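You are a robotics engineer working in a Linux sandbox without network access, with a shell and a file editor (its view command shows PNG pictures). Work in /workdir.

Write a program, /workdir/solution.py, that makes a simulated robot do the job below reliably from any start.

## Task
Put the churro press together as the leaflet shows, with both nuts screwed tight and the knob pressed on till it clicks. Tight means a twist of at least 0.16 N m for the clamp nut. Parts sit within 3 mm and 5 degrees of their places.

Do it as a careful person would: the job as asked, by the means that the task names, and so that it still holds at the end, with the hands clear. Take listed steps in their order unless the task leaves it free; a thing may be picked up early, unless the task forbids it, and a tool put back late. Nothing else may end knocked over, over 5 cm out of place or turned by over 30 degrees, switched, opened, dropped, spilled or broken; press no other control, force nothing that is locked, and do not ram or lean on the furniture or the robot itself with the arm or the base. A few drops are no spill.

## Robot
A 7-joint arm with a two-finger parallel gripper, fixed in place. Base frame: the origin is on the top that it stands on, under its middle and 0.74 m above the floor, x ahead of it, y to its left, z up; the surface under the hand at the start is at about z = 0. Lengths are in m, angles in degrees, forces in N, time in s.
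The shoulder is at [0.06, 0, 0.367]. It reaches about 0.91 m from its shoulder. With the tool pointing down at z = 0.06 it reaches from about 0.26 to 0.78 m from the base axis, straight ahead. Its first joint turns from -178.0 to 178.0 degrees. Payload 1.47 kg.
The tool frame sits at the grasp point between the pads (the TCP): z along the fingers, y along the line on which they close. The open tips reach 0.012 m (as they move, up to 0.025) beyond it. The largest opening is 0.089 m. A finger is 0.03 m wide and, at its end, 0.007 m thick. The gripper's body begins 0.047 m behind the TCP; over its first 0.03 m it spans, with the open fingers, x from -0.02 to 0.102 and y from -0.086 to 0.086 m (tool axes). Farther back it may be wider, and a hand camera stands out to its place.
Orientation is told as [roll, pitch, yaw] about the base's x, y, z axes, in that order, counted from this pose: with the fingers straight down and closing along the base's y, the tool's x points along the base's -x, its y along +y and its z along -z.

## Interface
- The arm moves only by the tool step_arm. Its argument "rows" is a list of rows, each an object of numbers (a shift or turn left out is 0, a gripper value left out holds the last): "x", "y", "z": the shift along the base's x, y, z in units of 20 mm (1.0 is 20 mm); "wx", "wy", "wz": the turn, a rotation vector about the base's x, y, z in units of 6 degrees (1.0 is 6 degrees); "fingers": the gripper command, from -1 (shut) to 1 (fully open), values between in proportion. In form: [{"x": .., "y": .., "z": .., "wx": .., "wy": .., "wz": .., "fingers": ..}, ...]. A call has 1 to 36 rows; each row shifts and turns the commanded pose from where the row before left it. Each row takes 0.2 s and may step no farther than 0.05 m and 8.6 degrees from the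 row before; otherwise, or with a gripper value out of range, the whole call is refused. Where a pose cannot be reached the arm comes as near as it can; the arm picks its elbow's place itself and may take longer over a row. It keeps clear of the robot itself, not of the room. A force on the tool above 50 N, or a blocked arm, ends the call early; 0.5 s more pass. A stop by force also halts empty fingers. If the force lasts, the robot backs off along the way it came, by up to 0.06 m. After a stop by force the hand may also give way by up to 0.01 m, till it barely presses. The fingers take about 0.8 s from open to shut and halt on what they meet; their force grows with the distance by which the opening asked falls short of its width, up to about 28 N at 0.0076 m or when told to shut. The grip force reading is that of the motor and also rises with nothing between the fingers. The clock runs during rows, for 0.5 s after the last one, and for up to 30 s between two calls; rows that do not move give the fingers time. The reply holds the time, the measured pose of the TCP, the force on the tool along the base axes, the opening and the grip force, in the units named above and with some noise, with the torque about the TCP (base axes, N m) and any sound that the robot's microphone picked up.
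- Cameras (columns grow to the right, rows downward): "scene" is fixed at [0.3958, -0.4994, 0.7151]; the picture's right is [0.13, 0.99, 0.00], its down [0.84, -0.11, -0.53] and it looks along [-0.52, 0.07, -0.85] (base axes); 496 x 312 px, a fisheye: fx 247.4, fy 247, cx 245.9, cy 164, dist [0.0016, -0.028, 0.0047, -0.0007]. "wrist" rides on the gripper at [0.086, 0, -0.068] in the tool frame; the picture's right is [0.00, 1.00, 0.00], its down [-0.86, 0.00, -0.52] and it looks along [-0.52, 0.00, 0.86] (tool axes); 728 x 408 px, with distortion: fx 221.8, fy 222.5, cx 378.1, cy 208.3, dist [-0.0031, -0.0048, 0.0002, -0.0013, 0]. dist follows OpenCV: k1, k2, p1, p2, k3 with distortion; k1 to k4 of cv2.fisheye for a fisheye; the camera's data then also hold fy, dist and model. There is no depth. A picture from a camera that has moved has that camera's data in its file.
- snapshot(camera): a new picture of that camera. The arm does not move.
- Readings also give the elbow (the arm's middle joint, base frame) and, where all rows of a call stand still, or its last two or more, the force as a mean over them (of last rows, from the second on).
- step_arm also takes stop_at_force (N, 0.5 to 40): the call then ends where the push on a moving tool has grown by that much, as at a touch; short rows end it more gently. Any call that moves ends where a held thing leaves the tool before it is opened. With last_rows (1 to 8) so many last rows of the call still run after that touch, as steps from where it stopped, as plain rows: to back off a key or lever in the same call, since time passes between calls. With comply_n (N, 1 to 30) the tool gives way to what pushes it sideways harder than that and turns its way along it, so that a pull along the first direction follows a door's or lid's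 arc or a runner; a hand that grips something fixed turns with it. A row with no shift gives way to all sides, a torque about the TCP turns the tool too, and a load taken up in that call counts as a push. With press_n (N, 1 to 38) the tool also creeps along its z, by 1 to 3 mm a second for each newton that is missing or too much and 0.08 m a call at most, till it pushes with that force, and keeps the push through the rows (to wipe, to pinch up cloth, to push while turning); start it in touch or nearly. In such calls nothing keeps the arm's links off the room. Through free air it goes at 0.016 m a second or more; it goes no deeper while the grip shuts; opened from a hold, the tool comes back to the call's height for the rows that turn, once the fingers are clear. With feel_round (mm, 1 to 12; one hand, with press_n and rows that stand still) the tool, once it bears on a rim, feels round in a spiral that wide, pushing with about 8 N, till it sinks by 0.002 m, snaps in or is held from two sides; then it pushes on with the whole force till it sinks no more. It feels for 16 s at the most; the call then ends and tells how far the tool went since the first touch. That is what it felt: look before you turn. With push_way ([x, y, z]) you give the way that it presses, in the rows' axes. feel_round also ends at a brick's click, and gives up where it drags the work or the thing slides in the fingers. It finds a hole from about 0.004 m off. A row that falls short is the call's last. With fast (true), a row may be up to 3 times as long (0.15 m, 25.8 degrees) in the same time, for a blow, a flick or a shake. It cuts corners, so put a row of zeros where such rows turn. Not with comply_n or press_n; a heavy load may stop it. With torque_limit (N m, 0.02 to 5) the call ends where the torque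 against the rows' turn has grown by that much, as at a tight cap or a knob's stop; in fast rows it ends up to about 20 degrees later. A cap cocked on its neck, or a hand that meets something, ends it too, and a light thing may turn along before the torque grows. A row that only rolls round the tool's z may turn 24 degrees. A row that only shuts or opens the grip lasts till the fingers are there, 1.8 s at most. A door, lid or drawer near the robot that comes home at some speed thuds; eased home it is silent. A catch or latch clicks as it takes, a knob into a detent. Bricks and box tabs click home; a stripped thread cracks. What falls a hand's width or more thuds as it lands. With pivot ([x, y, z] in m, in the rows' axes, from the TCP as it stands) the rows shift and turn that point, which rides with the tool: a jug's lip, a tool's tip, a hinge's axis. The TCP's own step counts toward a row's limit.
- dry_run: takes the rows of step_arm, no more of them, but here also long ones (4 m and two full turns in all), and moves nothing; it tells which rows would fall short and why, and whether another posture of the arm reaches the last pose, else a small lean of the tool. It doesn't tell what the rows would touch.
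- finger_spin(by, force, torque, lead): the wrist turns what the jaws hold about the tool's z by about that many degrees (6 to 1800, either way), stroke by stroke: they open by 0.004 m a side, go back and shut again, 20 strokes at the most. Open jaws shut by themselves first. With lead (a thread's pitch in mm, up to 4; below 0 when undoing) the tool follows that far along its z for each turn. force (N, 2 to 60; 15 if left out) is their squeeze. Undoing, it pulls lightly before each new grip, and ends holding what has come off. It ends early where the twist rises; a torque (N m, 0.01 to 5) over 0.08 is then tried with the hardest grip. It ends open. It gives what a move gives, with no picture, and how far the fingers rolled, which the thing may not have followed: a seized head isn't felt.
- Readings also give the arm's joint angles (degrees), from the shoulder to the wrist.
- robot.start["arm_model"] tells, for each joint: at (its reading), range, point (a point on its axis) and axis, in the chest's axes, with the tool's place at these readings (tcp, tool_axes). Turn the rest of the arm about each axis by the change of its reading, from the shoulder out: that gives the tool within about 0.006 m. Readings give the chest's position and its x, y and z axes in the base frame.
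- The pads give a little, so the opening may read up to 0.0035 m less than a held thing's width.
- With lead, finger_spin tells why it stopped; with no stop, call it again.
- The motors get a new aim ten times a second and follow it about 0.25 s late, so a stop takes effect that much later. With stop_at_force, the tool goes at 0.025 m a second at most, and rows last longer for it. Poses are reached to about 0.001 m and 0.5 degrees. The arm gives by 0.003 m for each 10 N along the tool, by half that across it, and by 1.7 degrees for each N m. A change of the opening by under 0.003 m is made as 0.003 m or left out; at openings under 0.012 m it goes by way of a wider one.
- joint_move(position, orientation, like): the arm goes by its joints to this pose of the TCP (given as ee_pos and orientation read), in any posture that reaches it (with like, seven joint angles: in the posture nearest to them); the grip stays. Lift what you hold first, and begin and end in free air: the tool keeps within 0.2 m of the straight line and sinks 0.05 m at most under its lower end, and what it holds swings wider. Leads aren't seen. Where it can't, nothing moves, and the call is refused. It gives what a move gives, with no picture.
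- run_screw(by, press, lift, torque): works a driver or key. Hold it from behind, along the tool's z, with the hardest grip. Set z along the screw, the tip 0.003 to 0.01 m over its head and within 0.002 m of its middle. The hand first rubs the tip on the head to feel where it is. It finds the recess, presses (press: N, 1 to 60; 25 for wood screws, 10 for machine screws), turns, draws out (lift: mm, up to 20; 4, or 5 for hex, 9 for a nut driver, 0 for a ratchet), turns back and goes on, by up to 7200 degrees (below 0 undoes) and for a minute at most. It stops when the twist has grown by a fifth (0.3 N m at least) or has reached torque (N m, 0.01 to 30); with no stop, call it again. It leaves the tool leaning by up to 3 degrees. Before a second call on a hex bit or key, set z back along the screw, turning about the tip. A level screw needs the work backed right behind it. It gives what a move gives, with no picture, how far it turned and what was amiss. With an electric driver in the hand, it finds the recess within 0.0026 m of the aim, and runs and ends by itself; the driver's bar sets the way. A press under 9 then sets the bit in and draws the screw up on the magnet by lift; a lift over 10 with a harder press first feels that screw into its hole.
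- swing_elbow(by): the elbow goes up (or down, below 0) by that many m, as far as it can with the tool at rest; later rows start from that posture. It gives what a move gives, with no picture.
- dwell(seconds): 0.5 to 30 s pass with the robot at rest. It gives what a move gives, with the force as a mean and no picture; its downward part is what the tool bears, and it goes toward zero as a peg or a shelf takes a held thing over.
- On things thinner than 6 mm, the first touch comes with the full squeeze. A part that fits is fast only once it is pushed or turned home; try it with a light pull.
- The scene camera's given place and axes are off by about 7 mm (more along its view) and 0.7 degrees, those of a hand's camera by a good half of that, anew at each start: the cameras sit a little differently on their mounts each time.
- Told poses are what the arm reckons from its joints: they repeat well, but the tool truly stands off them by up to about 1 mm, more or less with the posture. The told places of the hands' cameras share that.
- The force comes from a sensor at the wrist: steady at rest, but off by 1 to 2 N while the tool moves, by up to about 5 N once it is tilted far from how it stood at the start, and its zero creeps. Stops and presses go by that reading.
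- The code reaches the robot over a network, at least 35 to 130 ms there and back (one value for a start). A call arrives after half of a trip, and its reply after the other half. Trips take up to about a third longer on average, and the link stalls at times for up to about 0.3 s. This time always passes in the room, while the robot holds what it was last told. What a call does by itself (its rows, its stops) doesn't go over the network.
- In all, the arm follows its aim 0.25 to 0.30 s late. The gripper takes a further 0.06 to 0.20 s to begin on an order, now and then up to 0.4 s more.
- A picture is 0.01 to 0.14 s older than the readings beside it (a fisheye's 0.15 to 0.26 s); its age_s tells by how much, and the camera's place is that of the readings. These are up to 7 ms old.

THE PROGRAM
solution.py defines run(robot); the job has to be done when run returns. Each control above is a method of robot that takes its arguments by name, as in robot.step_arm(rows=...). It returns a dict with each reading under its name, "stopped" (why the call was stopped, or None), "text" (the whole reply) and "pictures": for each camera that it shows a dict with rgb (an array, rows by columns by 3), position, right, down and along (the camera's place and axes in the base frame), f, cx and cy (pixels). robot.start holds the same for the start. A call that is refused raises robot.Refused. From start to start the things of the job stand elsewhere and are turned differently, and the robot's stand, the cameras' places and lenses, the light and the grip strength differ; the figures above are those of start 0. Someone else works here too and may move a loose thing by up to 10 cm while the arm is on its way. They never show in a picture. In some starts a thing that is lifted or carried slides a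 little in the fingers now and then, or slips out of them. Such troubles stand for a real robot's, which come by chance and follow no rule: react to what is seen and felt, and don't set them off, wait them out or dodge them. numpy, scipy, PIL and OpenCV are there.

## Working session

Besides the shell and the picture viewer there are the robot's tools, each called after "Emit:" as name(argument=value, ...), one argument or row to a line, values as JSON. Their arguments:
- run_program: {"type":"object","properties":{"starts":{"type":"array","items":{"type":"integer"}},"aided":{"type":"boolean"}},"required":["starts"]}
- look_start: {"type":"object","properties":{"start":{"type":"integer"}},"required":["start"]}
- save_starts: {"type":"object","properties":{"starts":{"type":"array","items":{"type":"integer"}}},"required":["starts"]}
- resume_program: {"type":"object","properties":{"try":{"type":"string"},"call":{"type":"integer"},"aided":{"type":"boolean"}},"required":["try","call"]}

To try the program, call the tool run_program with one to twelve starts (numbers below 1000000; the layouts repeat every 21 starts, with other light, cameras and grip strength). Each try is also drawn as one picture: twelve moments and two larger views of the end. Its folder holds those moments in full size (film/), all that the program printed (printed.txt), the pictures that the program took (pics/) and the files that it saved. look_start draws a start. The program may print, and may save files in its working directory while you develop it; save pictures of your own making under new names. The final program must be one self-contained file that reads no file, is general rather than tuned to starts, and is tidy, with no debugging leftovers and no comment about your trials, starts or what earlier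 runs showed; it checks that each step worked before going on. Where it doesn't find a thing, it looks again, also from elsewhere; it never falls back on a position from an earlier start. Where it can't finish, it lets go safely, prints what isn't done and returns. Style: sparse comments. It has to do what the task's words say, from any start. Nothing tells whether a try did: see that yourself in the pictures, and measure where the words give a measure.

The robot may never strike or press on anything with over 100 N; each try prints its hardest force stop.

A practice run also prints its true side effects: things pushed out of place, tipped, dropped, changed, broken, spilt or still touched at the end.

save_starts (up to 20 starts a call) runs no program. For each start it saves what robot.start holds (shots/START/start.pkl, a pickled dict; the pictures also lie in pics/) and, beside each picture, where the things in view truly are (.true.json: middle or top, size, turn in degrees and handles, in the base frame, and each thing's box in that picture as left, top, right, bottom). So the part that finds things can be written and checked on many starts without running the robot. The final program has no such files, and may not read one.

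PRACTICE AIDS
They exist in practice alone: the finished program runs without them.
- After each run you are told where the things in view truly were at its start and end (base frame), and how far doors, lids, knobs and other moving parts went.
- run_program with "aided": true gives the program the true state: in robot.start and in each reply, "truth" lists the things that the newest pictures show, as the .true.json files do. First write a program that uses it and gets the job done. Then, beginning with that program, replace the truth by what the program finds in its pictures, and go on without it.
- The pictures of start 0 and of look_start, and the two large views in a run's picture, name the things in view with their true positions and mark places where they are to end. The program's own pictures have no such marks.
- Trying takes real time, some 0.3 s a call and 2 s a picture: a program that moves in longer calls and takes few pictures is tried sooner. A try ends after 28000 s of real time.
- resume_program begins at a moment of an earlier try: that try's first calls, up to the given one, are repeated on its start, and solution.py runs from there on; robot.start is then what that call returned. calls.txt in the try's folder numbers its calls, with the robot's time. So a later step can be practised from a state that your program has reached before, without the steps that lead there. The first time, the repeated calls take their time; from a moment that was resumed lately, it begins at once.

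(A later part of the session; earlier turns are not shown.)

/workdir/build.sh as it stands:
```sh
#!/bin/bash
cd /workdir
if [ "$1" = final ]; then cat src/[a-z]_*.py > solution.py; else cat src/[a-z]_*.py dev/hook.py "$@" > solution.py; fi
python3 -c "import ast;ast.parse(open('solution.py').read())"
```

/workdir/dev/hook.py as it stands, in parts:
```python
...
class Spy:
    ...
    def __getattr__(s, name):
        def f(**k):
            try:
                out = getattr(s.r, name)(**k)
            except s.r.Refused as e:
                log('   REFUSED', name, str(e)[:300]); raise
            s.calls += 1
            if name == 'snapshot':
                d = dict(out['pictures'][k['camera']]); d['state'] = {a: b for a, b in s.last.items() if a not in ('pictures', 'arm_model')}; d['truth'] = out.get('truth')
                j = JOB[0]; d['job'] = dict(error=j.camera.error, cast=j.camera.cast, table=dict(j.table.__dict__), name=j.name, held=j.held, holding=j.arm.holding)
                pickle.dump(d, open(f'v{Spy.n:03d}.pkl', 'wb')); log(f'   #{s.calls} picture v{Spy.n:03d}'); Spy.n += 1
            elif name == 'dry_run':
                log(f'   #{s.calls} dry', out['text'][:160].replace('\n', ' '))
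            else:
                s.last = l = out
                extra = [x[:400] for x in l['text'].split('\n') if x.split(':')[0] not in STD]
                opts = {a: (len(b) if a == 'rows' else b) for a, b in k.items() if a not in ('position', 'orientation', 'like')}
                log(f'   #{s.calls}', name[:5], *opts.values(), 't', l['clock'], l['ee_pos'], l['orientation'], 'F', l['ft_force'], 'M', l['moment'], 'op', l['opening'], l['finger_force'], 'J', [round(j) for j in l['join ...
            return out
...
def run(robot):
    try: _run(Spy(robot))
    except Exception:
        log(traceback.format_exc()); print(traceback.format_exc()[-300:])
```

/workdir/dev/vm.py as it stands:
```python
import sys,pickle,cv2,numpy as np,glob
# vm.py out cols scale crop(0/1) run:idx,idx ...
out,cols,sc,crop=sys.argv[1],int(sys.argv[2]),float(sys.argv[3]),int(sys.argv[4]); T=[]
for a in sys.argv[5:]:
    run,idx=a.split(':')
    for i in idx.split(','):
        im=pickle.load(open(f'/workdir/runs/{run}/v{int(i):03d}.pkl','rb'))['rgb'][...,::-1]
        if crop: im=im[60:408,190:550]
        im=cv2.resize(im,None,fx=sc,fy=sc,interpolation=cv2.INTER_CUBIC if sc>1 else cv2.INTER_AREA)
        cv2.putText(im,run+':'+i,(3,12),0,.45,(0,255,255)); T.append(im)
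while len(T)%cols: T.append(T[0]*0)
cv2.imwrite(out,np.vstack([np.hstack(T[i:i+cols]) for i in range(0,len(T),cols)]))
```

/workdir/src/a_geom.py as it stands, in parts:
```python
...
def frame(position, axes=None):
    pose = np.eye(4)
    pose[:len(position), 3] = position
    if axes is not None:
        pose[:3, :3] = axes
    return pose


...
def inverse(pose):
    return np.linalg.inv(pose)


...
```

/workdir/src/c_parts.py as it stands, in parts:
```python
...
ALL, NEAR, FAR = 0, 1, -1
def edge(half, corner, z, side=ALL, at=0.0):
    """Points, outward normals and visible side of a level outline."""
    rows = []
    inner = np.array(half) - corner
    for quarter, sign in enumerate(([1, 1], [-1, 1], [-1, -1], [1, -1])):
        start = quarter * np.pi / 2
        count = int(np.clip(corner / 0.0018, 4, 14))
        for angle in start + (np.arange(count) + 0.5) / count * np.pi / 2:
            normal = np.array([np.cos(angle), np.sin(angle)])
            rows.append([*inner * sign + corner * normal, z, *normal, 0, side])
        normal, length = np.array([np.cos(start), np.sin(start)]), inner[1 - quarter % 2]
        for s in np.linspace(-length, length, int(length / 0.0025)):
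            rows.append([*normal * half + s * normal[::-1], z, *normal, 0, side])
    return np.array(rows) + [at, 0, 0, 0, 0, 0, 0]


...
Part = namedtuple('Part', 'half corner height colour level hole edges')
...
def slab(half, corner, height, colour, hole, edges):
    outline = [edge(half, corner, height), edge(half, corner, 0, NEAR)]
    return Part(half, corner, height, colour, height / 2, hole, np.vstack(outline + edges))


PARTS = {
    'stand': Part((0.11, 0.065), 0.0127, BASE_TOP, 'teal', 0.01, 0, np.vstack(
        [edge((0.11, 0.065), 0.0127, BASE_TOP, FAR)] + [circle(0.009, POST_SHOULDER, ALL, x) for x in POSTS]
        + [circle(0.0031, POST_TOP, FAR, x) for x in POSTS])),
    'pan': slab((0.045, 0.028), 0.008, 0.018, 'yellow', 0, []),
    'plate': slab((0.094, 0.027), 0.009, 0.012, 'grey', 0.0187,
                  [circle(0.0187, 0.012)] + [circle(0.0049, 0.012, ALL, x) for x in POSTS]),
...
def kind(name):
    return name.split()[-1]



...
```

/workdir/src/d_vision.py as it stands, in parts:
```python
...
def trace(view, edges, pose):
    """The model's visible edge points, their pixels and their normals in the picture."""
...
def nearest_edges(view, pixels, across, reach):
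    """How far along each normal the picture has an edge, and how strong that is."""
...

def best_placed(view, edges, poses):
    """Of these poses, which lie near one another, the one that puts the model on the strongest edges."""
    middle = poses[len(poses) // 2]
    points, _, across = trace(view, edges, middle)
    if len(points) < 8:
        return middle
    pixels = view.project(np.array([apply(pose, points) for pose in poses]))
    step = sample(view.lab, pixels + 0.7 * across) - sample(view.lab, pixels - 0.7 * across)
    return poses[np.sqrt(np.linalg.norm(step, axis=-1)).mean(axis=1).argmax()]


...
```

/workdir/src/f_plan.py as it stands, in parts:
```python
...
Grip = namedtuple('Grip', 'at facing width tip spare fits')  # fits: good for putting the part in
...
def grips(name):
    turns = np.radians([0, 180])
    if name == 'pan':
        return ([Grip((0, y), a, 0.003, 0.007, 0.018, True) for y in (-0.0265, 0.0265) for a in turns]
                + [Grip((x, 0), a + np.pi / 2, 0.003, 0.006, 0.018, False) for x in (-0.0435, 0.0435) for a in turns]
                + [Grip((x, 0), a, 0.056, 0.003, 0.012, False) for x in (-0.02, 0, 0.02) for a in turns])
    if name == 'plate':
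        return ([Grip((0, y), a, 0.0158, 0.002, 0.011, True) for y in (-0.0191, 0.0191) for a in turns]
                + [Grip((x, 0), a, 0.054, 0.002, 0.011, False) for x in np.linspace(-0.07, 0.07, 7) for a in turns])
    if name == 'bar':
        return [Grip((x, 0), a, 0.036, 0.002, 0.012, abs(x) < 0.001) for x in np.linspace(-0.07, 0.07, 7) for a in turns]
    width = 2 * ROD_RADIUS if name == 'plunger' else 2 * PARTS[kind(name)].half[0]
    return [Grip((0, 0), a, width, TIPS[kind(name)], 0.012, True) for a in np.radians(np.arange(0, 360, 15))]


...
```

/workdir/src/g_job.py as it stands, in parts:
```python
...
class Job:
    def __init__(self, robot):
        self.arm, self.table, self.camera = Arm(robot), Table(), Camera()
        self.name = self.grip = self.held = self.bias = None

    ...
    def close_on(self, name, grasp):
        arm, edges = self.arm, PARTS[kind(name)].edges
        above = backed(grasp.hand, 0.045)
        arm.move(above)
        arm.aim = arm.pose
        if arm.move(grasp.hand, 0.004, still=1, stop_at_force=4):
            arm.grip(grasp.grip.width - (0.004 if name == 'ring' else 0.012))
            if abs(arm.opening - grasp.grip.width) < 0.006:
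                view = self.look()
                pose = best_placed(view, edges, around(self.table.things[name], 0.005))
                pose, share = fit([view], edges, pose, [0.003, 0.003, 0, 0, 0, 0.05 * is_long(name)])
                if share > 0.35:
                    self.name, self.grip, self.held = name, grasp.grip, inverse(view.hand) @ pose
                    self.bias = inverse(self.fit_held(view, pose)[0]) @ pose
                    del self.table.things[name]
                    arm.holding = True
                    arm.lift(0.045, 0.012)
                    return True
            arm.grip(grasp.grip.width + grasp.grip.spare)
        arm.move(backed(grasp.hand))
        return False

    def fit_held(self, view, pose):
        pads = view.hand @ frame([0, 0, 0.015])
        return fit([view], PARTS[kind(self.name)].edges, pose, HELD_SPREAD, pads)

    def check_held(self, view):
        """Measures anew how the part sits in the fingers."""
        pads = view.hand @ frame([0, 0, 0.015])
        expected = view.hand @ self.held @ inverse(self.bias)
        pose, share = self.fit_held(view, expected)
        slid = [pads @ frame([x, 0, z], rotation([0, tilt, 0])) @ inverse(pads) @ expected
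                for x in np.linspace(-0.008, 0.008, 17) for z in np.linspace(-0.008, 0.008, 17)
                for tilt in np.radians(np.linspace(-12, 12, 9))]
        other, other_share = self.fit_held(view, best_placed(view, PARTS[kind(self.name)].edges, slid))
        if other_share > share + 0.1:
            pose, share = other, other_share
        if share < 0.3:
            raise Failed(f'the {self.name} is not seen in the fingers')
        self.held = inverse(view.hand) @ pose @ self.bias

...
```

View /workdir/dev/m.png

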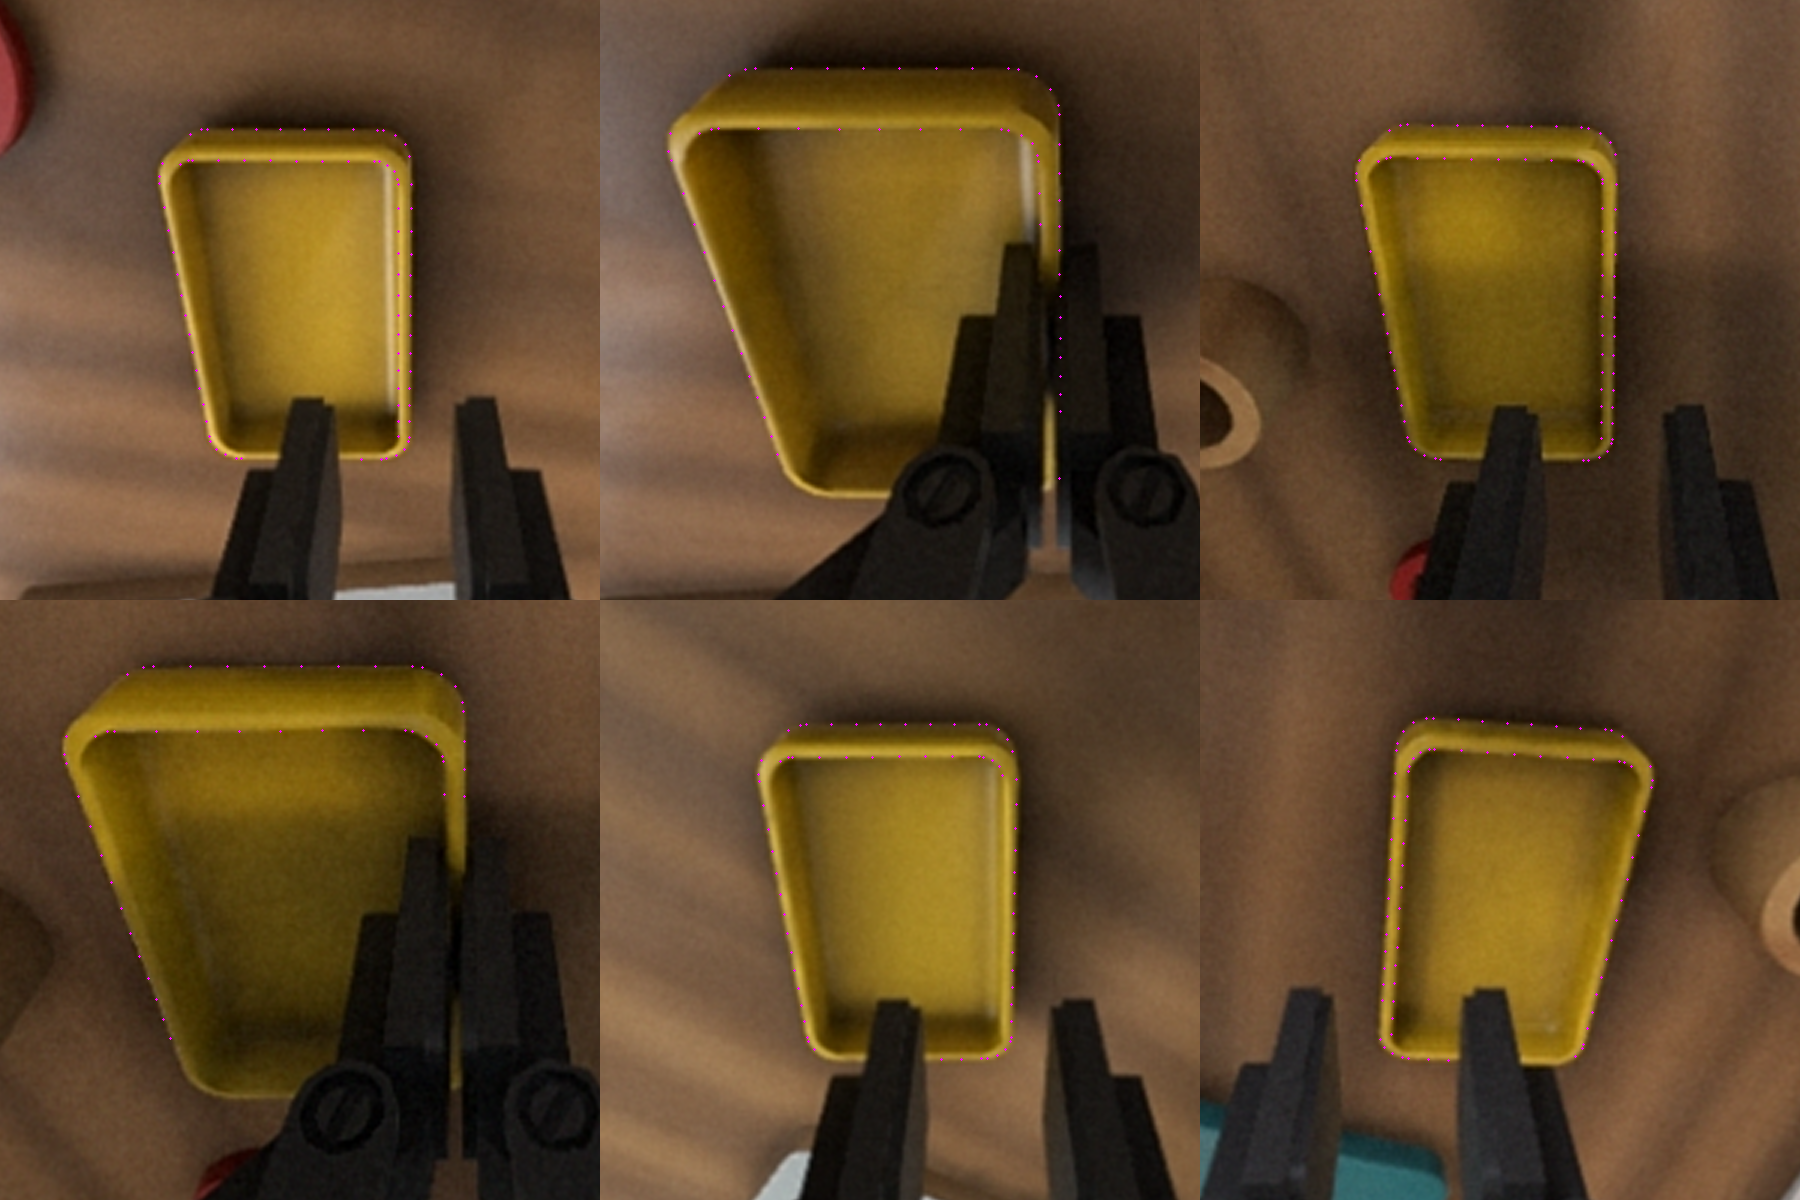

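```bash
cd /workdir; python3 - <<'E'
p='src/c_parts.py'; s=open(p).read()
s=s.replace("""    'pan': slab((0.045, 0.028), 0.008, 0.018, 'yellow', 0, []),
""","""    'pan': Part((0.045, 0.028), 0.008, 0.018, 'yellow', 0.009, 0, np.vstack(
        [edge((0.045, 0.028), 0.008, 0.0173, FAR), edge((0.0422, 0.0252), 0.0052, 0.017, NEAR),
         edge((0.045, 0.028), 0.008, 0.0022, NEAR)])),
""")
s=s.replace("np.linspace(-length, length, int(length / 0.0025))","np.linspace(-length, length, int(length / 0.0016))")
open(p,'w').write(s)
p='src/f_plan.py'; s=open(p).read()
s=s.replace("Grip((0, y), a, 0.0158, 0.002, 0.011, True) for y in (-0.0191, 0.0191)","Grip((0, y), a, 0.0083, 0.002, 0.016, True) for y in (-0.0228, 0.0228)")
open(p,'w').write(s)
p='src/d_vision.py'; s=open(p).read()
s=s.replace('''def best_placed(''','''def unmoved(before, after, edges, pose):
    """Whether the edges of a held part lie in the later view where they lay in the earlier."""
    _, pixels, across = trace(before, edges, pose)
    (first, strength), (second, _) = (nearest_edges(view, pixels, across, 2) for view in (before, after))
    same = abs(first - second) < 0.6
    sets = [(strength > 3) & (abs(across[:, axis]) > 0.7) for axis in (0, 1)]
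    return all(same[chosen].mean() > 0.6 for chosen in sets if chosen.any())


def best_placed(''')
open(p,'w').write(s)
p='src/g_job.py'; s=open(p).read()
s=s.replace('''                    self.bias = inverse(self.fit_held(view, pose)[0]) @ pose
''','''                    self.held_view = view
''')
s=s.replace('''        pads = view.hand @ frame([0, 0, 0.015])
        expected = view.hand @ self.held @ inverse(self.bias)
''','''        before = self.held_view.hand @ self.held
        if unmoved(self.held_view, view, PARTS[kind(self.name)].edges, before):
            return
        bias = inverse(self.fit_held(self.held_view, before)[0]) @ before
        pads = view.hand @ frame([0, 0, 0.015])
        expected = view.hand @ self.held @ inverse(bias)
''')
s=s.replace("self.held = inverse(view.hand) @ pose @ self.bias","self.held, self.held_view = inverse(view.hand) @ pose @ bias, view")
s=s.replace("self.held = self.bias = None","self.held = self.held_view = None")
open(p,'w').write(s)
p='dev/hook.py'; s=open(p).read()
s=s.replace("print(traceback.format_exc()[-300:])","print(traceback.format_exc().split('\\n')[-2])")
open(p,'w').write(s)
E
./build.sh
```

```text
(no output)
```

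Emit:
run_program(
  starts=[1,2],
  aided=true,
)

```text
start 1: the program ran to its end; ended at 256 s after 166 calls; force stops 0; side effects: none; picture: runs/012_start1/film.png
truly, at the start (base frame, m): press stand middle [0.408, 0.029, 0.122], turned -133.0 degrees; drip pan middle [0.614, 0.191, 0.009], turned -36.0 degrees; bridge plate middle [0.513, 0.293, 0.006], turned -120.0 degrees; nozzle holder middle [0.835, 0.238, 0.022], turned 62.0 degrees; star nozzle middle [0.585, 0.011, 0.019], turned 16.0 degrees; seal ring middle [0.712, 0.222, 0.004], turned 109.0 degrees; dough barrel middle [0.5, -0.144, 0.055], turned -133.0 degrees; dough plunger middle [0.465, -0.248, 0.076], turned 97.0 degrees; stop collar middle [0.481, -0.047, 0.006], turned -51.0 degrees; clamp nut middle [0.762, 0.366, 0.008], turned -61.0 degrees; clamp nut middle [0.227, -0.016, 0.008], turned 56.0 degrees; palm knob middle [0.317, -0.184, 0.017], turned -81.0 degrees
truly, at the end (base frame, m): press stand middle [0.408, 0.029, 0.122], turned -133.0 degrees; drip pan middle [0.409, 0.03, 0.024], turned 47.0 degrees; bridge plate middle [0.408, 0.03, 0.081], turned -132.0 degrees; nozzle holder middle [0.409, 0.03, 0.095], turned 127.0 degrees; star nozzle middle [0.574, -0.015, 0.016], turned 0.0 degrees; seal ring middle [0.712, 0.222, 0.004], turned 109.0 degrees; dough barrel middle [0.5, -0.144, 0.055], turned -133.0 degrees; dough plunger middle [0.465, -0.248, 0.076], turned 97.0 degrees; guide bar middle [0.181, -0.282, 0.007], turned 111.0 degrees; stop collar middle [0.481, -0.047, 0.006], turned -51.0 degrees; clamp nut middle [0.762, 0.366, 0.008], turned -61.0 degrees; clamp nut middle [0.227, -0.016, 0.008], turned 56.0 degrees; palm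 knob middle [0.317, -0.184, 0.017], turned -81.0 degrees; nozzle rest middle [0.668, 0.095, 0.016], turned 45.0 degrees; churro press leaflet middle [0.8, -0.037, 0.133], turned -135.0 degrees
<run_path>.Slipped: it slipped out of the fingers

start 2: the program ran to its end; ended at 215 s after 130 calls; force stops 0; side effects: churro bridge is still touched; picture: runs/012_start2/film.png
truly, at the start (base frame, m): press stand middle [0.503, -0.044, 0.122], turned 138.0 degrees; drip pan middle [0.349, 0.115, 0.009], turned -53.0 degrees; bridge plate middle [0.232, -0.012, 0.006], turned -25.0 degrees; nozzle holder middle [0.189, 0.271, 0.022], turned -158.0 degrees; star nozzle middle [0.226, 0.353, 0.019], turned 34.0 degrees; seal ring middle [0.295, 0.227, 0.004], turned 31.0 degrees; dough barrel middle [0.578, -0.257, 0.055], turned 85.0 degrees; dough plunger middle [0.676, -0.152, 0.076], turned -47.0 degrees; guide bar middle [0.619, -0.345, 0.007], turned 55.0 degrees; stop collar middle [0.638, -0.001, 0.006], turned -109.0 degrees; clamp nut middle [0.315, 0.318, 0.008], turned 2.0 degrees; clamp nut middle [0.343, -0.237, 0.008], turned 35.0 degrees; palm knob middle [0.82, -0.299, 0.017], turned 112.0 degrees; churro press leaflet middle [0.537, 0.296, 0.133], turned -46.0 degrees; nozzle rest middle [0.4, 0.173, 0.016], turned 135.0 degrees
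truly, at the end (base frame, m): press stand middle [0.503, -0.044, 0.122], turned 138.0 degrees; drip pan middle [0.504, -0.044, 0.024], turned -42.0 degrees; bridge plate middle [0.506, -0.046, 0.251], turned -42.0 degrees; nozzle holder middle [0.189, 0.271, 0.022], turned -158.0 degrees; star nozzle middle [0.226, 0.353, 0.019], turned 34.0 degrees; seal ring middle [0.295, 0.227, 0.004], turned 31.0 degrees; dough barrel middle [0.578, -0.257, 0.055], turned 85.0 degrees; dough plunger middle [0.676, -0.152, 0.076], turned -47.0 degrees; guide bar middle [0.619, -0.345, 0.007], turned 55.0 degrees; stop collar middle [0.638, -0.001, 0.006], turned -109.0 degrees; clamp nut middle [0.343, -0.237, 0.008], turned 35.0 degrees; palm knob middle [0.82, -0.299, 0.017], turned 112.0 degrees; nozzle rest middle [0.4, 0.173, 0.016], turned 135.0 degrees; churro press leaflet middle [0.537, 0.296, 0.133], turned -46.0 degrees
<run_path>.Failed: the plate does not go in
```

```bash
cd /workdir; sed -i "s/extra = \[x\[:400\] for x in/extra = [x.replace('the force on the tool changed by as much as was asked; the commanded pose now', 'FORCE').replace('stopped in row', 'stop')[:400] for x in/" dev/hook.py; sed -n '/> put_in plate/,$p' runs/012_start1/log.txt | cut -c1-260 | grep -v dry| head -100; sed -n '/> put_in plate/,$p' runs/012_start2/log.txt | cut -c1-190 | head -32
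```

```text
> put_in plate 0
   #85 step_ 14 t 140.6 [0.4582, 0.113, 0.3301] [-0.3, -0.5, -129.0] F [0.5, -0.1, -2.6] M [0.04, 0.12, -0.01] op 0.0079 27.7 J [20, -10, -4, 127, -1, 63, -34] 
   #86 step_ 4 t 142.0 [0.3909, 0.0457, 0.3296] [-0.1, -0.6, -132.8] F [0.2, 0.1, -2.7] M [0.03, 0.08, 0.0] op 0.0079 27.7 J [19, -27, -10, 141, -5, 66, -35] 
   #87 step_ 2 t 142.9 [0.3913, 0.0457, 0.2975] [-0.1, -0.5, -132.8] F [-0.1, 0.1, -2.5] M [0.03, 0.04, 0.0] op 0.0079 27.9 J [19, -25, -10, 145, -5, 60, -35] 
   #88 picture v021
> check_held v21
< check_held None <-0.7 23.3 27.1 h0.1 t0.4>
   #89 step_ 3 t 144.2 [0.3912, 0.046, 0.2836] [-0.1, -0.6, -132.8] F [0.1, 0.0, -2.3] M [0.05, 0.06, 0.0] op 0.0079 28.0 J [19, -24, -10, 147, -5, 57, -35] 
   #90 step_ 1 t 145.0 [0.3909, 0.0459, 0.2864] [0.1, -0.2, -132.3] F [0.1, 0.1, -2.6] M [0.03, 0.07, 0.0] op 0.0079 28.1 J [19, -24, -10, 147, -5, 57, -35] 
> lower <407.7 29.4 76.0 h47.3 t0.0> 0.245 0.076
   #91 step_ 36 2.5 t 147.8 [0.3911, 0.0457, 0.2713] [0.1, -0.3, -132.3] F [-0.3, 0.0, -2.3] M [0.01, 0.06, -0.01] op 0.0079 27.6 J [19, -23, -10, 149, -5, 54, -35] ["stopped in row 11: the force on the tool changed by as much as was asked; the commanded pose 
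< lower False <407.8 29.3 244.2 h47.6 t0.1>
   #92 step_ 2 t 148.8 [0.3922, 0.0459, 0.2754] [0.0, -0.3, -132.8] F [-0.1, 0.0, -2.5] M [0.05, 0.04, -0.01] op 0.0079 27.6 J [19, -23, -10, 148, -5, 55, -35] 
> lower <408.9 29.4 76.0 h47.3 t0.0> 0.245 0.076
   #93 step_ 36 2.5 t 150.7 [0.3917, 0.046, 0.2719] [0.0, -0.3, -132.8] F [-0.2, -0.1, -2.1] M [0.02, 0.07, -0.01] op 0.0079 27.7 J [19, -23, -10, 148, -5, 54, -35] ["stopped in row 7: the force on the tool changed by as much as was asked; the commanded pose n
< lower False <408.2 29.5 244.8 h47.1 t0.1>
   #94 step_ 1 t 151.5 [0.3929, 0.0468, 0.2752] [-0.1, -0.3, -132.4] F [-0.2, 0.1, -2.6] M [0.03, 0.02, 0.0] op 0.0079 28.2 J [19, -23, -10, 148, -5, 55, -36] 
> lower <408.3 30.4 76.0 h47.3 t0.0> 0.245 0.076
   #95 step_ 36 2.5 t 153.3 [0.3927, 0.0472, 0.2721] [-0.2, -0.3, -132.4] F [0.1, 0.0, -2.5] M [0.05, 0.06, 0.0] op 0.0079 27.7 J [19, -22, -10, 148, -5, 54, -36] ["stopped in row 6: the force on the tool changed by as much as was asked; the commanded pose now
< lower False <409.3 30.9 244.9 h47.5 t0.2>
   #96 step_ 1 t 154.1 [0.3903, 0.046, 0.2747] [0.1, -0.7, -132.3] F [0.1, 0.1, -2.5] M [0.02, 0.06, 0.0] op 0.0079 27.9 J [19, -23, -10, 148, -5, 55, -35] 
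> lower <407.1 30.4 76.0 h47.3 t0.0> 0.245 0.076
   #97 step_ 36 2.5 t 157.6 [0.3906, 0.046, 0.2537] [0.1, -0.7, -132.4] F [0.1, -0.2, -2.6] M [0.04, 0.05, -0.02] op 0.0079 28.0 J [19, -21, -10, 150, -5, 51, -35] ["stopped in row 14: the force on the tool changed by as much as was asked; the commanded pose n
< lower False <407.1 29.5 226.6 h47.5 t0.3>
   #98 step_ 6 t 159.4 [0.3903, 0.0462, 0.276] [0.0, -0.6, -132.8] F [0.2, 0.1, -2.7] M [0.03, 0.08, -0.01] op 0.0079 27.7 J [18, -23, -10, 148, -5, 55, -35] 
> lower <406.5 29.4 76.0 h47.3 t0.0> 0.245 0.076
   #99 step_ 36 2.5 t 161.3 [0.3893, 0.0463, 0.2715] [0.0, -0.6, -132.8] F [0.2, 0.0, -2.1] M [0.03, 0.06, 0.0] op 0.0079 27.7 J [18, -23, -10, 148, -5, 55, -35] ["stopped in row 7: the force on the tool changed by as much as was asked; the commanded pose now 
< lower False <405.7 29.7 244.4 h47.1 t0.2>
   #100 step_ 2 t 162.3 [0.3906, 0.0451, 0.2749] [0.3, -0.3, -132.4] F [0.2, 0.1, -2.5] M [0.03, 0.09, 0.0] op 0.0079 28.2 J [18, -23, -10, 148, -5, 55, -35] 
> lower <407.1 28.3 76.0 h47.3 t0.0> 0.245 0.076
   #101 step_ 36 2.5 t 170.1 [0.3903, 0.045, 0.1601] [0.3, -0.3, -132.4] F [0.2, 0.2, -2.6] M [0.01, 0.07, 0.0] op 0.0079 27.7 J [19, -7, -11, 156, -3, 30, -37] 
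   #102 step_ 21 2.5 t 174.8 [0.3906, 0.0452, 0.1025] [0.2, -0.3, -132.4] F [0.1, 0.1, -2.4] M [0.03, 0.07, 0.0] op 0.0079 27.9 J [19, 6, -10, 157, 2, 17, -41] ["stopped in row 21: the force on the tool changed by as much as was asked; the commanded pose now l
< lower False <407.3 28.8 75.5 h47.5 t0.2>
   #103 step_ 1 t 175.6 [0.3907, 0.0452, 0.1026] [0.3, -0.3, -132.3] F [0.0, 0.1, -2.5] M [0.03, 0.04, 0.0] op 0.0079 27.9 J [19, 6, -10, 157, 2, 17, -41] 
   #104 step_ 1 t 176.8 [0.3908, 0.0452, 0.1026] [0.3, -0.3, -132.3] F [0.0, -0.1, 0.2] M [0.01, 0.01, 0.0] op 0.0248 0.1 J [19, 6, -10, 157, 2, 17, -41] 
   #105 step_ 3 t 177.9 [0.3905, 0.0446, 0.1231] [0.3, -0.3, -132.4] F [0.1, 0.2, 0.4] M [-0.02, 0.03, -0.01] op 0.0248 0.1 J [19, 1, -11, 157, 0, 22, -39] 
< put_in None
> verify plate
   #106 step_ 1 t 179.1 [0.3907, 0.0446, 0.1233] [0.3, -0.3, -132.4] F [0.1, 0.1, 0.2] M [-0.01, 0.02, -0.01] op 0.0596 0.1 J [19, 1, -11, 157, 0, 22, -39] 
   #107 step_ 2 t 180.1 [0.3905, 0.0445, 0.1624] [0.3, -0.2, -132.3] F [0.2, 0.0, 0.3] M [0.0, 0.03, -0.01] op 0.0596 0.0 J [18, -7, -11, 156, -3, 31, -37] 
   #108 picture v022
< verify (<408.0 29.2 76.0 h47.5 t0.0> 0.8894)
< fit_part None
> fit_part holder
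> take holder
> hover_over holder
   #110 step_ 15 t 183.9 [0.7964, 0.2361, 0.279] [-0.1, 30.0, -165.2] F [0.3, -0.3, 0.5] M [0.02, 0.06, 0.02] op 0.0596 0.1 J [22, 45, -6, 72, 4, 34, 1] 
   #111 picture v023
   #112 step_ 1 t 185.3 [0.7963, 0.2361, 0.2794] [-0.1, 30.1, -165.1] F [0.0, 0.0, 0.5] M [-0.02, 0.04, -0.01] op 0.0707 0.1 J [22, 45, -6, 72, 4, 33, 1] 
   #113 step_ 6 t 187.1 [0.796, 0.2358, 0.0999] [-0.1, 30.1, -165.2] F [0.1, 0.0, 0.5] M [-0.02, 0.05, 0.0] op 0.0707 0.1 J [21, 62, -4, 72, 5, 16, 1] 
   #114 picture v024
> locate v24 holder
< locate <834.3 237.3 0.0 h0.0 t0.0>
< hover_over (<832.9 237.0 48.5 h15.0 t30.0> ((0 0) 0.2618 0.059 0.025 0.012 True) False)
> close_on holder (<832.9 237.0 48.5 h15.0 t30.0> ((0 0) 0.2618 0.059 0.025 0.012 True) False)
   #115 step_ 1 t 188.2 [0.8109, 0.2309, 0.0873] [-0.1, 30.1, -165.2] F [0.0, 0.0, 0.3] M [-0.01, 0.03, 0.0] op 0.0707 0.0 J [20, 67, -4, 65, 5, 18, 0] 
   #116 step_ 13 4 t 191.4 [0.8333, 0.2365, 0.0484] [-0.1, 30.1, -165.2] F [0.0, 0.0, 0.3] M [-0.01, 0.03, 0.0] op 0.0707 0.1 J [19, 80, -4, 46, 4, 24, 1] 
   #117 step_ 1 t 192.7 [0.8335, 0.2367, 0.05] [0.0, 30.2, -165.1] F [-0.6, 0.1, 2.1] M [-0.04, 0.0, -0.02] op 0.0589 27.9 J [19, 80, -4, 46, 4, 24, 1] 
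   #118 picture v025
   #119 step_ 4 t 194.3 [0.833, 0.2369, 0.0938] [-0.1, 30.1, -165.1] F [0.8, 0.0, 0.4] M [-0.04, 0.16, 0.0] op 0.0589 27.7 J [19, 72, -4, 53, 4, 24, 1] 
< close_on True <-24.1 0.3 43.9 h17.1 t30.2>
> set_aside
   #121 step_ 14 t 197.8 [0.639, 0.2078, 0.1014] [-0.8, 28.8, -97.3] F [0.1, 0.1, 0.1] M [-0.04, 0.03, -0.01] op 0.0589 27.8 J [-20, 50, 38, 102, 0, 29, -78] 
   #122 joint t 199.7 [0.6383, 0.2068, 0.1003] [-0.3, 28.7, -97.1] F [0.0, -0.1, 0.0] M [-0.01, 0.01, -0.01] op 0.0589 27.6 J [12, 42, 2, 100, 46, 37, -107] 
   #123 step_ 2 t 200.7 [0.6234, 0.2035, 0.0999] [0.1, 30.3, -91.8] F [0.2, 0.2, -0.1] M [-0.04, 0.03, 0.01] op 0.0589 27.9 J [10, 41, 3, 102, 46, 39, -113] 
   #124 step_ 2 t 201.7 [0.6232, 0.2038, 0.0694] [0.1, 30.3, -91.8] F [0.1, 0.1, -0.2] M [-0.04, 0.01, 0.0] op 0.0589 28.1 J [9, 45, 5, 100, 47, 37, -116] 
   #125 step_ 4 2 t 203.1 [0.6239, 0.2038, 0.0543] [0.1, 30.3, -91.9] F [0.1, 0.1, 0.0] M [-0.04, 0.02, 0.01] op 0.0589 27.9 J [8, 47, 5, 99, 48, 36, -116] 
   #126 step_ 12 1.5 t 205.2 [0.6236, 0.2037, 0.0505] [0.1, 30.3, -91.9] F [0.3, 0.1, 0.6] M [-0.03, 0.02, 0.0] op 0.0589 27.7 J [8, 48, 5, 99, 48, 35, -117] ["stopped in row 8: the force on the tool changed by as much as was asked; the commanded pose now lies
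   #127 step_ 1 t 206.4 [0.6236, 0.2037, 0.0505] [0.1, 30.3, -91.9] F [0.3, 0.0, 0.4] M [-0.03, 0.04, 0.02] op 0.0707 0.1 J [8, 48, 5, 99, 48, 35, -117] 
   #128 step_ 3 t 207.7 [0.622, 0.1736, 0.103] [0.0, 30.3, -92.1] F [0.2, 0.1, 0.3] M [-0.03, 0.02, 0.0] op 0.0707 0.1 J [6, 40, 4, 103, 45, 40, -115] 
< set_aside None
> hover_over holder
   #130 step_ 14 t 211.5 [0.6235, 0.1944, 0.28] [-8.2, 7.1, -139.6] F [0.1, 0.4, -0.2] M [-0.07, 0.02, 0.0] op 0.0707 0.0 J [25, 25, -11, 94, 18, 60, -35] 
   #131 step_ 6 t 213.3 [0.6238, 0.2053, 0.28] [0.1, 0.0, -165.1] F [0.0, 0.0, 0.2] M [0.01, -0.01, 0.0] op 0.0707 0.0 J [34, 28, -17, 88, 9, 65, 0] 
   #132 joint t 214.4 [0.6236, 0.2051, 0.2804] [0.1, -0.2, -164.9] F [0.1, 0.1, 0.2] M [-0.01, 0.02, 0.0] op 0.0707 0.0 J [20, 28, 0, 88, 0, 65, 5] 
   #133 picture v026
   #134 step_ 1 t 215.4 [0.6236, 0.2049, 0.2801] [0.1, -0.3, -165.0] F [0.2, 0.1, 0.3] M [-0.01, 0.03, 0.0] op 0.0707 0.0 J [20, 28, 0, 88, 0, 65, 5] 
   #135 step_ 6 t 217.2 [0.624, 0.2047, 0.1056] [0.0, 0.0, -165.0] F [0.3, 0.1, 0.1] M [-0.01, 0.05, 0.0] op 0.0707 0.1 J [20, 42, 0, 95, 0, 43, 5] 
   #136 picture v027
> locate v27 holder
< locate <623.7 204.9 0.0 h0.0 t0.0>
< hover_over (<623.7 204.9 46.1 h15.0 t0.0> ((0 0) 0.2618 0.059 0.025 0.012 True) True)
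> close_on holder (<623.7 204.9 46.1 h15.0 t0.0> ((0 0) 0.2618 0.059 0.025 0.012 True) True)
   #137 step_ 1 t 218.1 [0.6239, 0.2052, 0.0914] [0.0, 0.1, -165.0] F [0.2, 0.0, 0.4] M [0.0, 0.03, 0.0] op 0.0707 0.1 J [20, 43, 0, 95, 0, 41, 5] 
   #138 step_ 13 4 t 221.3 [0.6237, 0.2051, 0.0454] [0.0, 0.0, -165.0] F [0.0, 0.2, 0.4] M [-0.02, 0.0, 0.0] op 0.0707 0.0 J [20, 49, 0, 94, 0, 37, 5] 
   #139 step_ 1 t 222.5 [0.6237, 0.205, 0.0456] [0.0, 0.0, -165.0] F [-0.1, 0.0, 0.8] M [-0.01, 0.01, 0.01] op 0.0583 27.9 J [20, 49, 0, 94, 0, 37, 5] 
   #140 picture v028
   #141 step_ 4 t 224.2 [0.6235, 0.205, 0.0907] [-0.1, -0.3, -165.0] F [0.2, 0.2, 0.0] M [-0.03, 0.03, 0.0] op 0.0583 27.8 J [20, 44, 1, 95, 0, 42, 5] 
< close_on True <-0.4 0.5 45.6 h15.0 t0.0>
< take None
> turn_for holder
< turn_for 5.323
> put_in holder 5.323
   #142 step_ 15 t 228.3 [0.4078, 0.0304, 0.3285] [0.2, -0.4, -172.5] F [0.2, 0.2, -0.2] M [-0.03, 0.03, 0.0] op 0.0583 27.7 J [10, -23, -5, 139, -2, 64, 0] 
   #143 step_ 6 t 230.1 [0.4079, 0.0298, 0.1573] [0.2, -0.3, -172.5] F [0.1, 0.1, 0.0] M [-0.01, 0.02, 0.01] op 0.0583 27.7 J [10, -3, -5, 153, -1, 30, -2] 
   #144 picture v029
> check_held v29
< check_held None <-0.4 0.5 45.6 h15.0 t0.0>
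   #145 step_ 3 t 231.3 [0.4084, 0.0298, 0.1444] [0.2, -0.4, -172.5] F [0.3, 0.0, 0.1] M [0.0, 0.04, 0.01] op 0.0583 27.5 J [10, -1, -5, 153, -1, 28, -2] 
   #146 step_ 1 t 232.1 [0.4083, 0.0295, 0.1464] [-0.3, 0.1, -173.0] F [0.0, -0.1, -0.1] M [0.01, 0.01, 0.0] op 0.0583 27.6 J [10, -1, -5, 154, 0, 27, -3] 
> put_in plate 0
   #92 step_ 13 t 154.3 [0.487, -0.0605, 0.3295] [-0.1, 0.1, 138.1] F [-0.1, -0.1, -2.9] M [-0.04, 0.03, 0.0] op 0.0079 27.9 J [-8, -7, 0, 125, 0, 63, 34] 
   #93 step_ 2 t 155.3 [0.4868, -0.0606, 0.2959] [-0.1, 0.1, 138.1] F [0.3, -0.4, -3.0] M [0.01, 0.09, 0.0] op 0.0079 27.8 J [-8, -5, 0, 128, 0, 57, 34] 
   #94 picture v021
> check_held v21
< check_held None <0.4 -23.0 26.5 h-179.6 t0.1>
   #95 step_ 3 t 156.7 [0.4866, -0.0609, 0.2831] [0.0, 0.0, 138.1] F [0.1, -0.1, -2.4] M [-0.03, 0.06, 0.0] op 0.0079 27.8 J [-8, -4, 0, 130, 0, 55, 34] 
   #96 step_ 1 t 157.5 [0.4877, -0.0617, 0.2854] [-0.1, 0.1, 138.1] F [0.1, -0.3, -2.5] M [-0.01, 0.05, 0.0] op 0.0079 28.3 J [-8, -4, 0, 129, 0, 55, 34] 
> lower <503.1 -44.5 76.0 h137.8 t0.0> 0.245 0.076
   #97 step_ 36 2.5 t 161.4 [0.4874, -0.0618, 0.2527] [0.0, 0.0, 138.1] F [0.0, 0.0, -2.9] M [0.0, 0.12, 0.01] op 0.0079 28.4 J [-8, -2, 0, 132, 0, 50, 34] ["stopped in row 17: the force on 
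< lower False <503.1 -44.9 226.2 h137.7 t0.1>
   #98 step_ 6 t 163.3 [0.4894, -0.0609, 0.2747] [-0.1, 0.1, 138.1] F [0.1, 0.0, -3.0] M [-0.05, 0.06, 0.0] op 0.0079 27.7 J [-8, -3, 0, 130, 0, 53, 34] 
> lower <504.3 -44.5 76.0 h137.8 t0.0> 0.245 0.076
   #99 step_ 36 2.5 t 165.3 [0.4885, -0.0609, 0.2707] [-0.3, 0.2, 138.1] F [0.0, -0.2, -2.6] M [-0.01, 0.06, 0.01] op 0.0079 27.9 J [-8, -3, 0, 130, 0, 52, 34] ["stopped in row 7: the force 
< lower False <504.3 -44.0 244.3 h137.7 t0.2>
   #100 step_ 1 t 166.1 [0.4882, -0.0606, 0.2745] [-0.3, 0.3, 138.1] F [0.0, -0.3, -2.7] M [0.0, 0.05, 0.0] op 0.0079 27.1 J [-8, -4, 0, 130, 0, 53, 34] 
> lower <503.7 -43.4 76.0 h137.8 t0.0> 0.245 0.076
   #101 step_ 36 2.5 t 168.3 [0.488, -0.0608, 0.2702] [-0.2, 0.3, 138.0] F [0.0, -0.2, -2.9] M [-0.02, 0.07, 0.0] op 0.0079 27.2 J [-8, -3, 0, 131, 0, 52, 34] ["stopped in row 8: the force o
< lower False <503.9 -44.0 243.7 h137.6 t0.2>
   #102 step_ 2 t 169.3 [0.4866, -0.0601, 0.2742] [0.0, 0.3, 138.5] F [0.0, -0.3, -3.2] M [0.01, 0.06, 0.0] op 0.0079 28.2 J [-8, -4, 0, 130, 0, 53, 34] 
> lower <502.5 -43.4 76.0 h137.8 t0.0> 0.245 0.076
   #103 step_ 36 2.5 t 171.7 [0.487, -0.0601, 0.2699] [-0.1, 0.5, 138.3] F [-0.2, -0.2, -2.4] M [-0.05, 0.04, -0.02] op 0.0079 28.3 J [-8, -4, 0, 131, 0, 52, 34] ["stopped in row 9: the forc
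< lower False <502.8 -43.3 243.4 h137.9 t0.4>
   #104 step_ 2 t 172.7 [0.4859, -0.0605, 0.2736] [0.1, -0.3, 138.3] F [0.2, -0.2, -3.0] M [-0.02, 0.07, 0.0] op 0.0079 27.7 J [-8, -4, 0, 130, 0, 54, 34] 
> lower <501.9 -44.5 76.0 h137.8 t0.0> 0.245 0.076
   #105 step_ 36 2.5 t 176.0 [0.4862, -0.0609, 0.2526] [0.1, -0.3, 138.3] F [0.5, 0.0, -2.7] M [0.01, 0.09, -0.02] op 0.0079 27.8 J [-8, -2, 0, 132, 0, 50, 34] ["stopped in row 13: the force
< lower False <501.7 -43.9 226.0 h137.9 t0.4>
   #106 step_ 6 t 178.0 [0.487, -0.0633, 0.2749] [-0.2, 0.1, 138.1] F [0.3, -0.2, -2.9] M [-0.02, 0.09, 0.0] op 0.0079 28.5 J [-8, -4, 0, 130, 0, 53, 33] 
> lower <502.5 -45.5 76.0 h137.8 t0.0> 0.245 0.076
   #107 step_ 36 2.5 t 179.9 [0.4863, -0.0631, 0.2709] [-0.2, 0.0, 138.1] F [0.7, -0.3, -2.4] M [0.01, 0.15, 0.0] op 0.0079 27.8 J [-8, -3, 0, 131, 0, 53, 33] ["stopped in row 6: the force o
< lower False <502.0 -46.1 244.4 h137.7 t0.1>
   #108 step_ 2 t 180.9 [0.4885, -0.0627, 0.2743] [-0.2, 0.1, 138.2] F [0.3, -0.4, -2.9] M [0.01, 0.09, 0.0] op 0.0079 28.0 J [-8, -3, 0, 130, 0, 53, 33] 
```

```bash
cd /workdir; sed -n '/> lower .*73.5/,$p' runs/012_start1/log.txt | sed 's/the force on the tool changed by as much as was asked; the commanded pose now/FORCE/' | cut -c1-330 | grep -v dry| head -40; sed -n 90,99p runs/012_start2/calls.txt; cd dev; python3 vm.py m.png 3 1.5 1 012_start1:29,30,31,32,33
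```

```text
> lower <408.0 29.2 73.5 h-7.7 t0.0> 0.088 0.0735
   #147 step_ 20 2.5 t 236.4 [0.4085, 0.0301, 0.1191] [-0.3, 0.2, -173.0] F [0.1, 0.0, 0.5] M [-0.01, 0.0, 0.01] op 0.0583 27.9 J [10, 4, -5, 154, 2, 22, -4] ["stopped in row 18: FORCE lies on the row's line, as far along as the tool got"]
< lower False <408.3 29.8 73.5 h-8.0 t0.4>
   #148 step_ 1 t 237.2 [0.4082, 0.0301, 0.1198] [-0.3, 0.1, -173.0] F [0.0, -0.1, -0.1] M [0.01, 0.0, 0.01] op 0.0583 27.4 J [10, 4, -5, 154, 2, 22, -4] 
   #149 step_ 1 t 238.3 [0.4083, 0.0301, 0.1197] [-0.3, 0.1, -173.0] F [0.0, -0.1, 0.2] M [0.02, 0.0, 0.0] op 0.0704 0.0 J [10, 4, -5, 154, 2, 22, -4] 
   #150 step_ 3 t 239.5 [0.4085, 0.0302, 0.1394] [-0.3, 0.2, -173.0] F [0.0, 0.1, 0.2] M [-0.01, 0.01, 0.0] op 0.0704 0.0 J [10, 0, -5, 154, 1, 26, -3] 
< put_in None
> verify holder
   #151 step_ 1 t 240.3 [0.4086, 0.0303, 0.1392] [-0.3, 0.1, -173.0] F [0.1, 0.0, 0.2] M [0.0, 0.02, 0.0] op 0.0704 0.0 J [10, 0, -5, 154, 1, 26, -3] 
   #152 step_ 2 t 241.3 [0.4073, 0.0301, 0.1794] [-0.3, 0.2, -173.0] F [0.0, 0.1, 0.0] M [-0.01, 0.01, 0.0] op 0.0704 0.1 J [10, -8, -5, 153, -1, 34, -2] 
   #153 picture v030
< verify (<408.2 29.9 73.5 h-7.7 t0.0> 0.9487)
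< fit_part None
> fit_part nozzle
> take nozzle
> hover_over nozzle
   #155 step_ 9 t 243.9 [0.5854, 0.0116, 0.2799] [-0.1, -0.1, -179.8] F [0.1, 0.0, -0.1] M [-0.01, 0.02, 0.0] op 0.0704 0.1 J [7, 13, -6, 108, 2, 58, 0] 
   #156 picture v031
   #157 step_ 1 t 245.2 [0.5851, 0.0119, 0.2799] [-0.1, 0.0, -179.8] F [0.1, 0.1, 0.1] M [-0.01, 0.01, 0.01] op 0.0625 0.0 J [7, 13, -6, 109, 2, 58, 0] 
   #158 step_ 5 t 246.8 [0.5858, 0.0118, 0.1128] [-0.1, -0.1, -179.8] F [0.3, -0.1, 0.3] M [0.02, 0.04, 0.01] op 0.0625 0.0 J [6, 30, -5, 115, 4, 35, -2] 
   #159 picture v032
> locate v32 nozzle
< locate <583.9 10.7 0.0 h0.0 t0.0>
< hover_over (<583.9 10.7 53.4 h0.0 t0.0> ((0 0) 0 0.05 0.0305 0.012 True) True)
> close_on nozzle (<583.9 10.7 53.4 h0.0 t0.0> ((0 0) 0 0.05 0.0305 0.012 True) True)
   #160 step_ 1 t 247.7 [0.5835, 0.0107, 0.0988] [-0.1, 0.0, -179.7] F [0.0, 0.0, 0.2] M [0.0, 0.0, 0.0] op 0.0625 0.1 J [6, 31, -4, 116, 4, 33, -2] 
   #161 step_ 13 4 t 250.9 [0.5831, 0.0105, 0.0522] [0.1, 0.0, 179.9] F [0.3, -0.1, 0.2] M [0.01, 0.04, 0.0] op 0.0625 0.0 J [5, 38, -4, 115, 5, 28, -2] 
   #162 step_ 1 t 252.1 [0.5832, 0.0105, 0.0523] [0.1, 0.0, 179.9] F [0.4, 0.2, 0.4] M [0.01, 0.03, 0.0] op 0.0481 27.7 J [5, 38, -4, 115, 5, 28, -2] 
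   #163 picture v033
   #164 step_ 4 t 253.6 [0.5834, 0.0104, 0.098] [0.1, -0.1, 179.9] F [0.2, -0.1, -1.2] M [0.02, 0.03, 0.0] op 0.0481 27.9 J [6, 31, -5, 116, 4, 33, -2] 
< close_on True <0.3 0.4 52.3 h-0.1 t0.1>
< take None
> turn_for nozzle
< turn_for 5.585
> put_in nozzle 5.585
   #165 step_ 11 t 255.8 [0.5691, 0.0129, 0.2788] [0.2, 0.0, -179.5] F [0.5, -0.1, 0.1] M [0.02, 0.1, 0.01] op 0.0376 0.0 J [7, 10, -6, 113, 1, 57, 0] ['heard: thud', 'stopped in row 6: the held thing left the tool; the commanded pose is now the measured one']
! put_in Slipped it slipped out of the fingers
! fit_part Slipped it slipped out of the fingers
Traceback (most recent call last):
  File "solution.py", line 1324, in run
90 149.6 s snapshot
91 151.1 s step_arm
92 154.3 s step_arm
93 155.3 s step_arm
94 155.4 s snapshot
95 156.7 s step_arm
96 157.5 s step_arm
97 161.4 s step_arm
98 163.3 s step_arm
99 165.3 s step_arm
```

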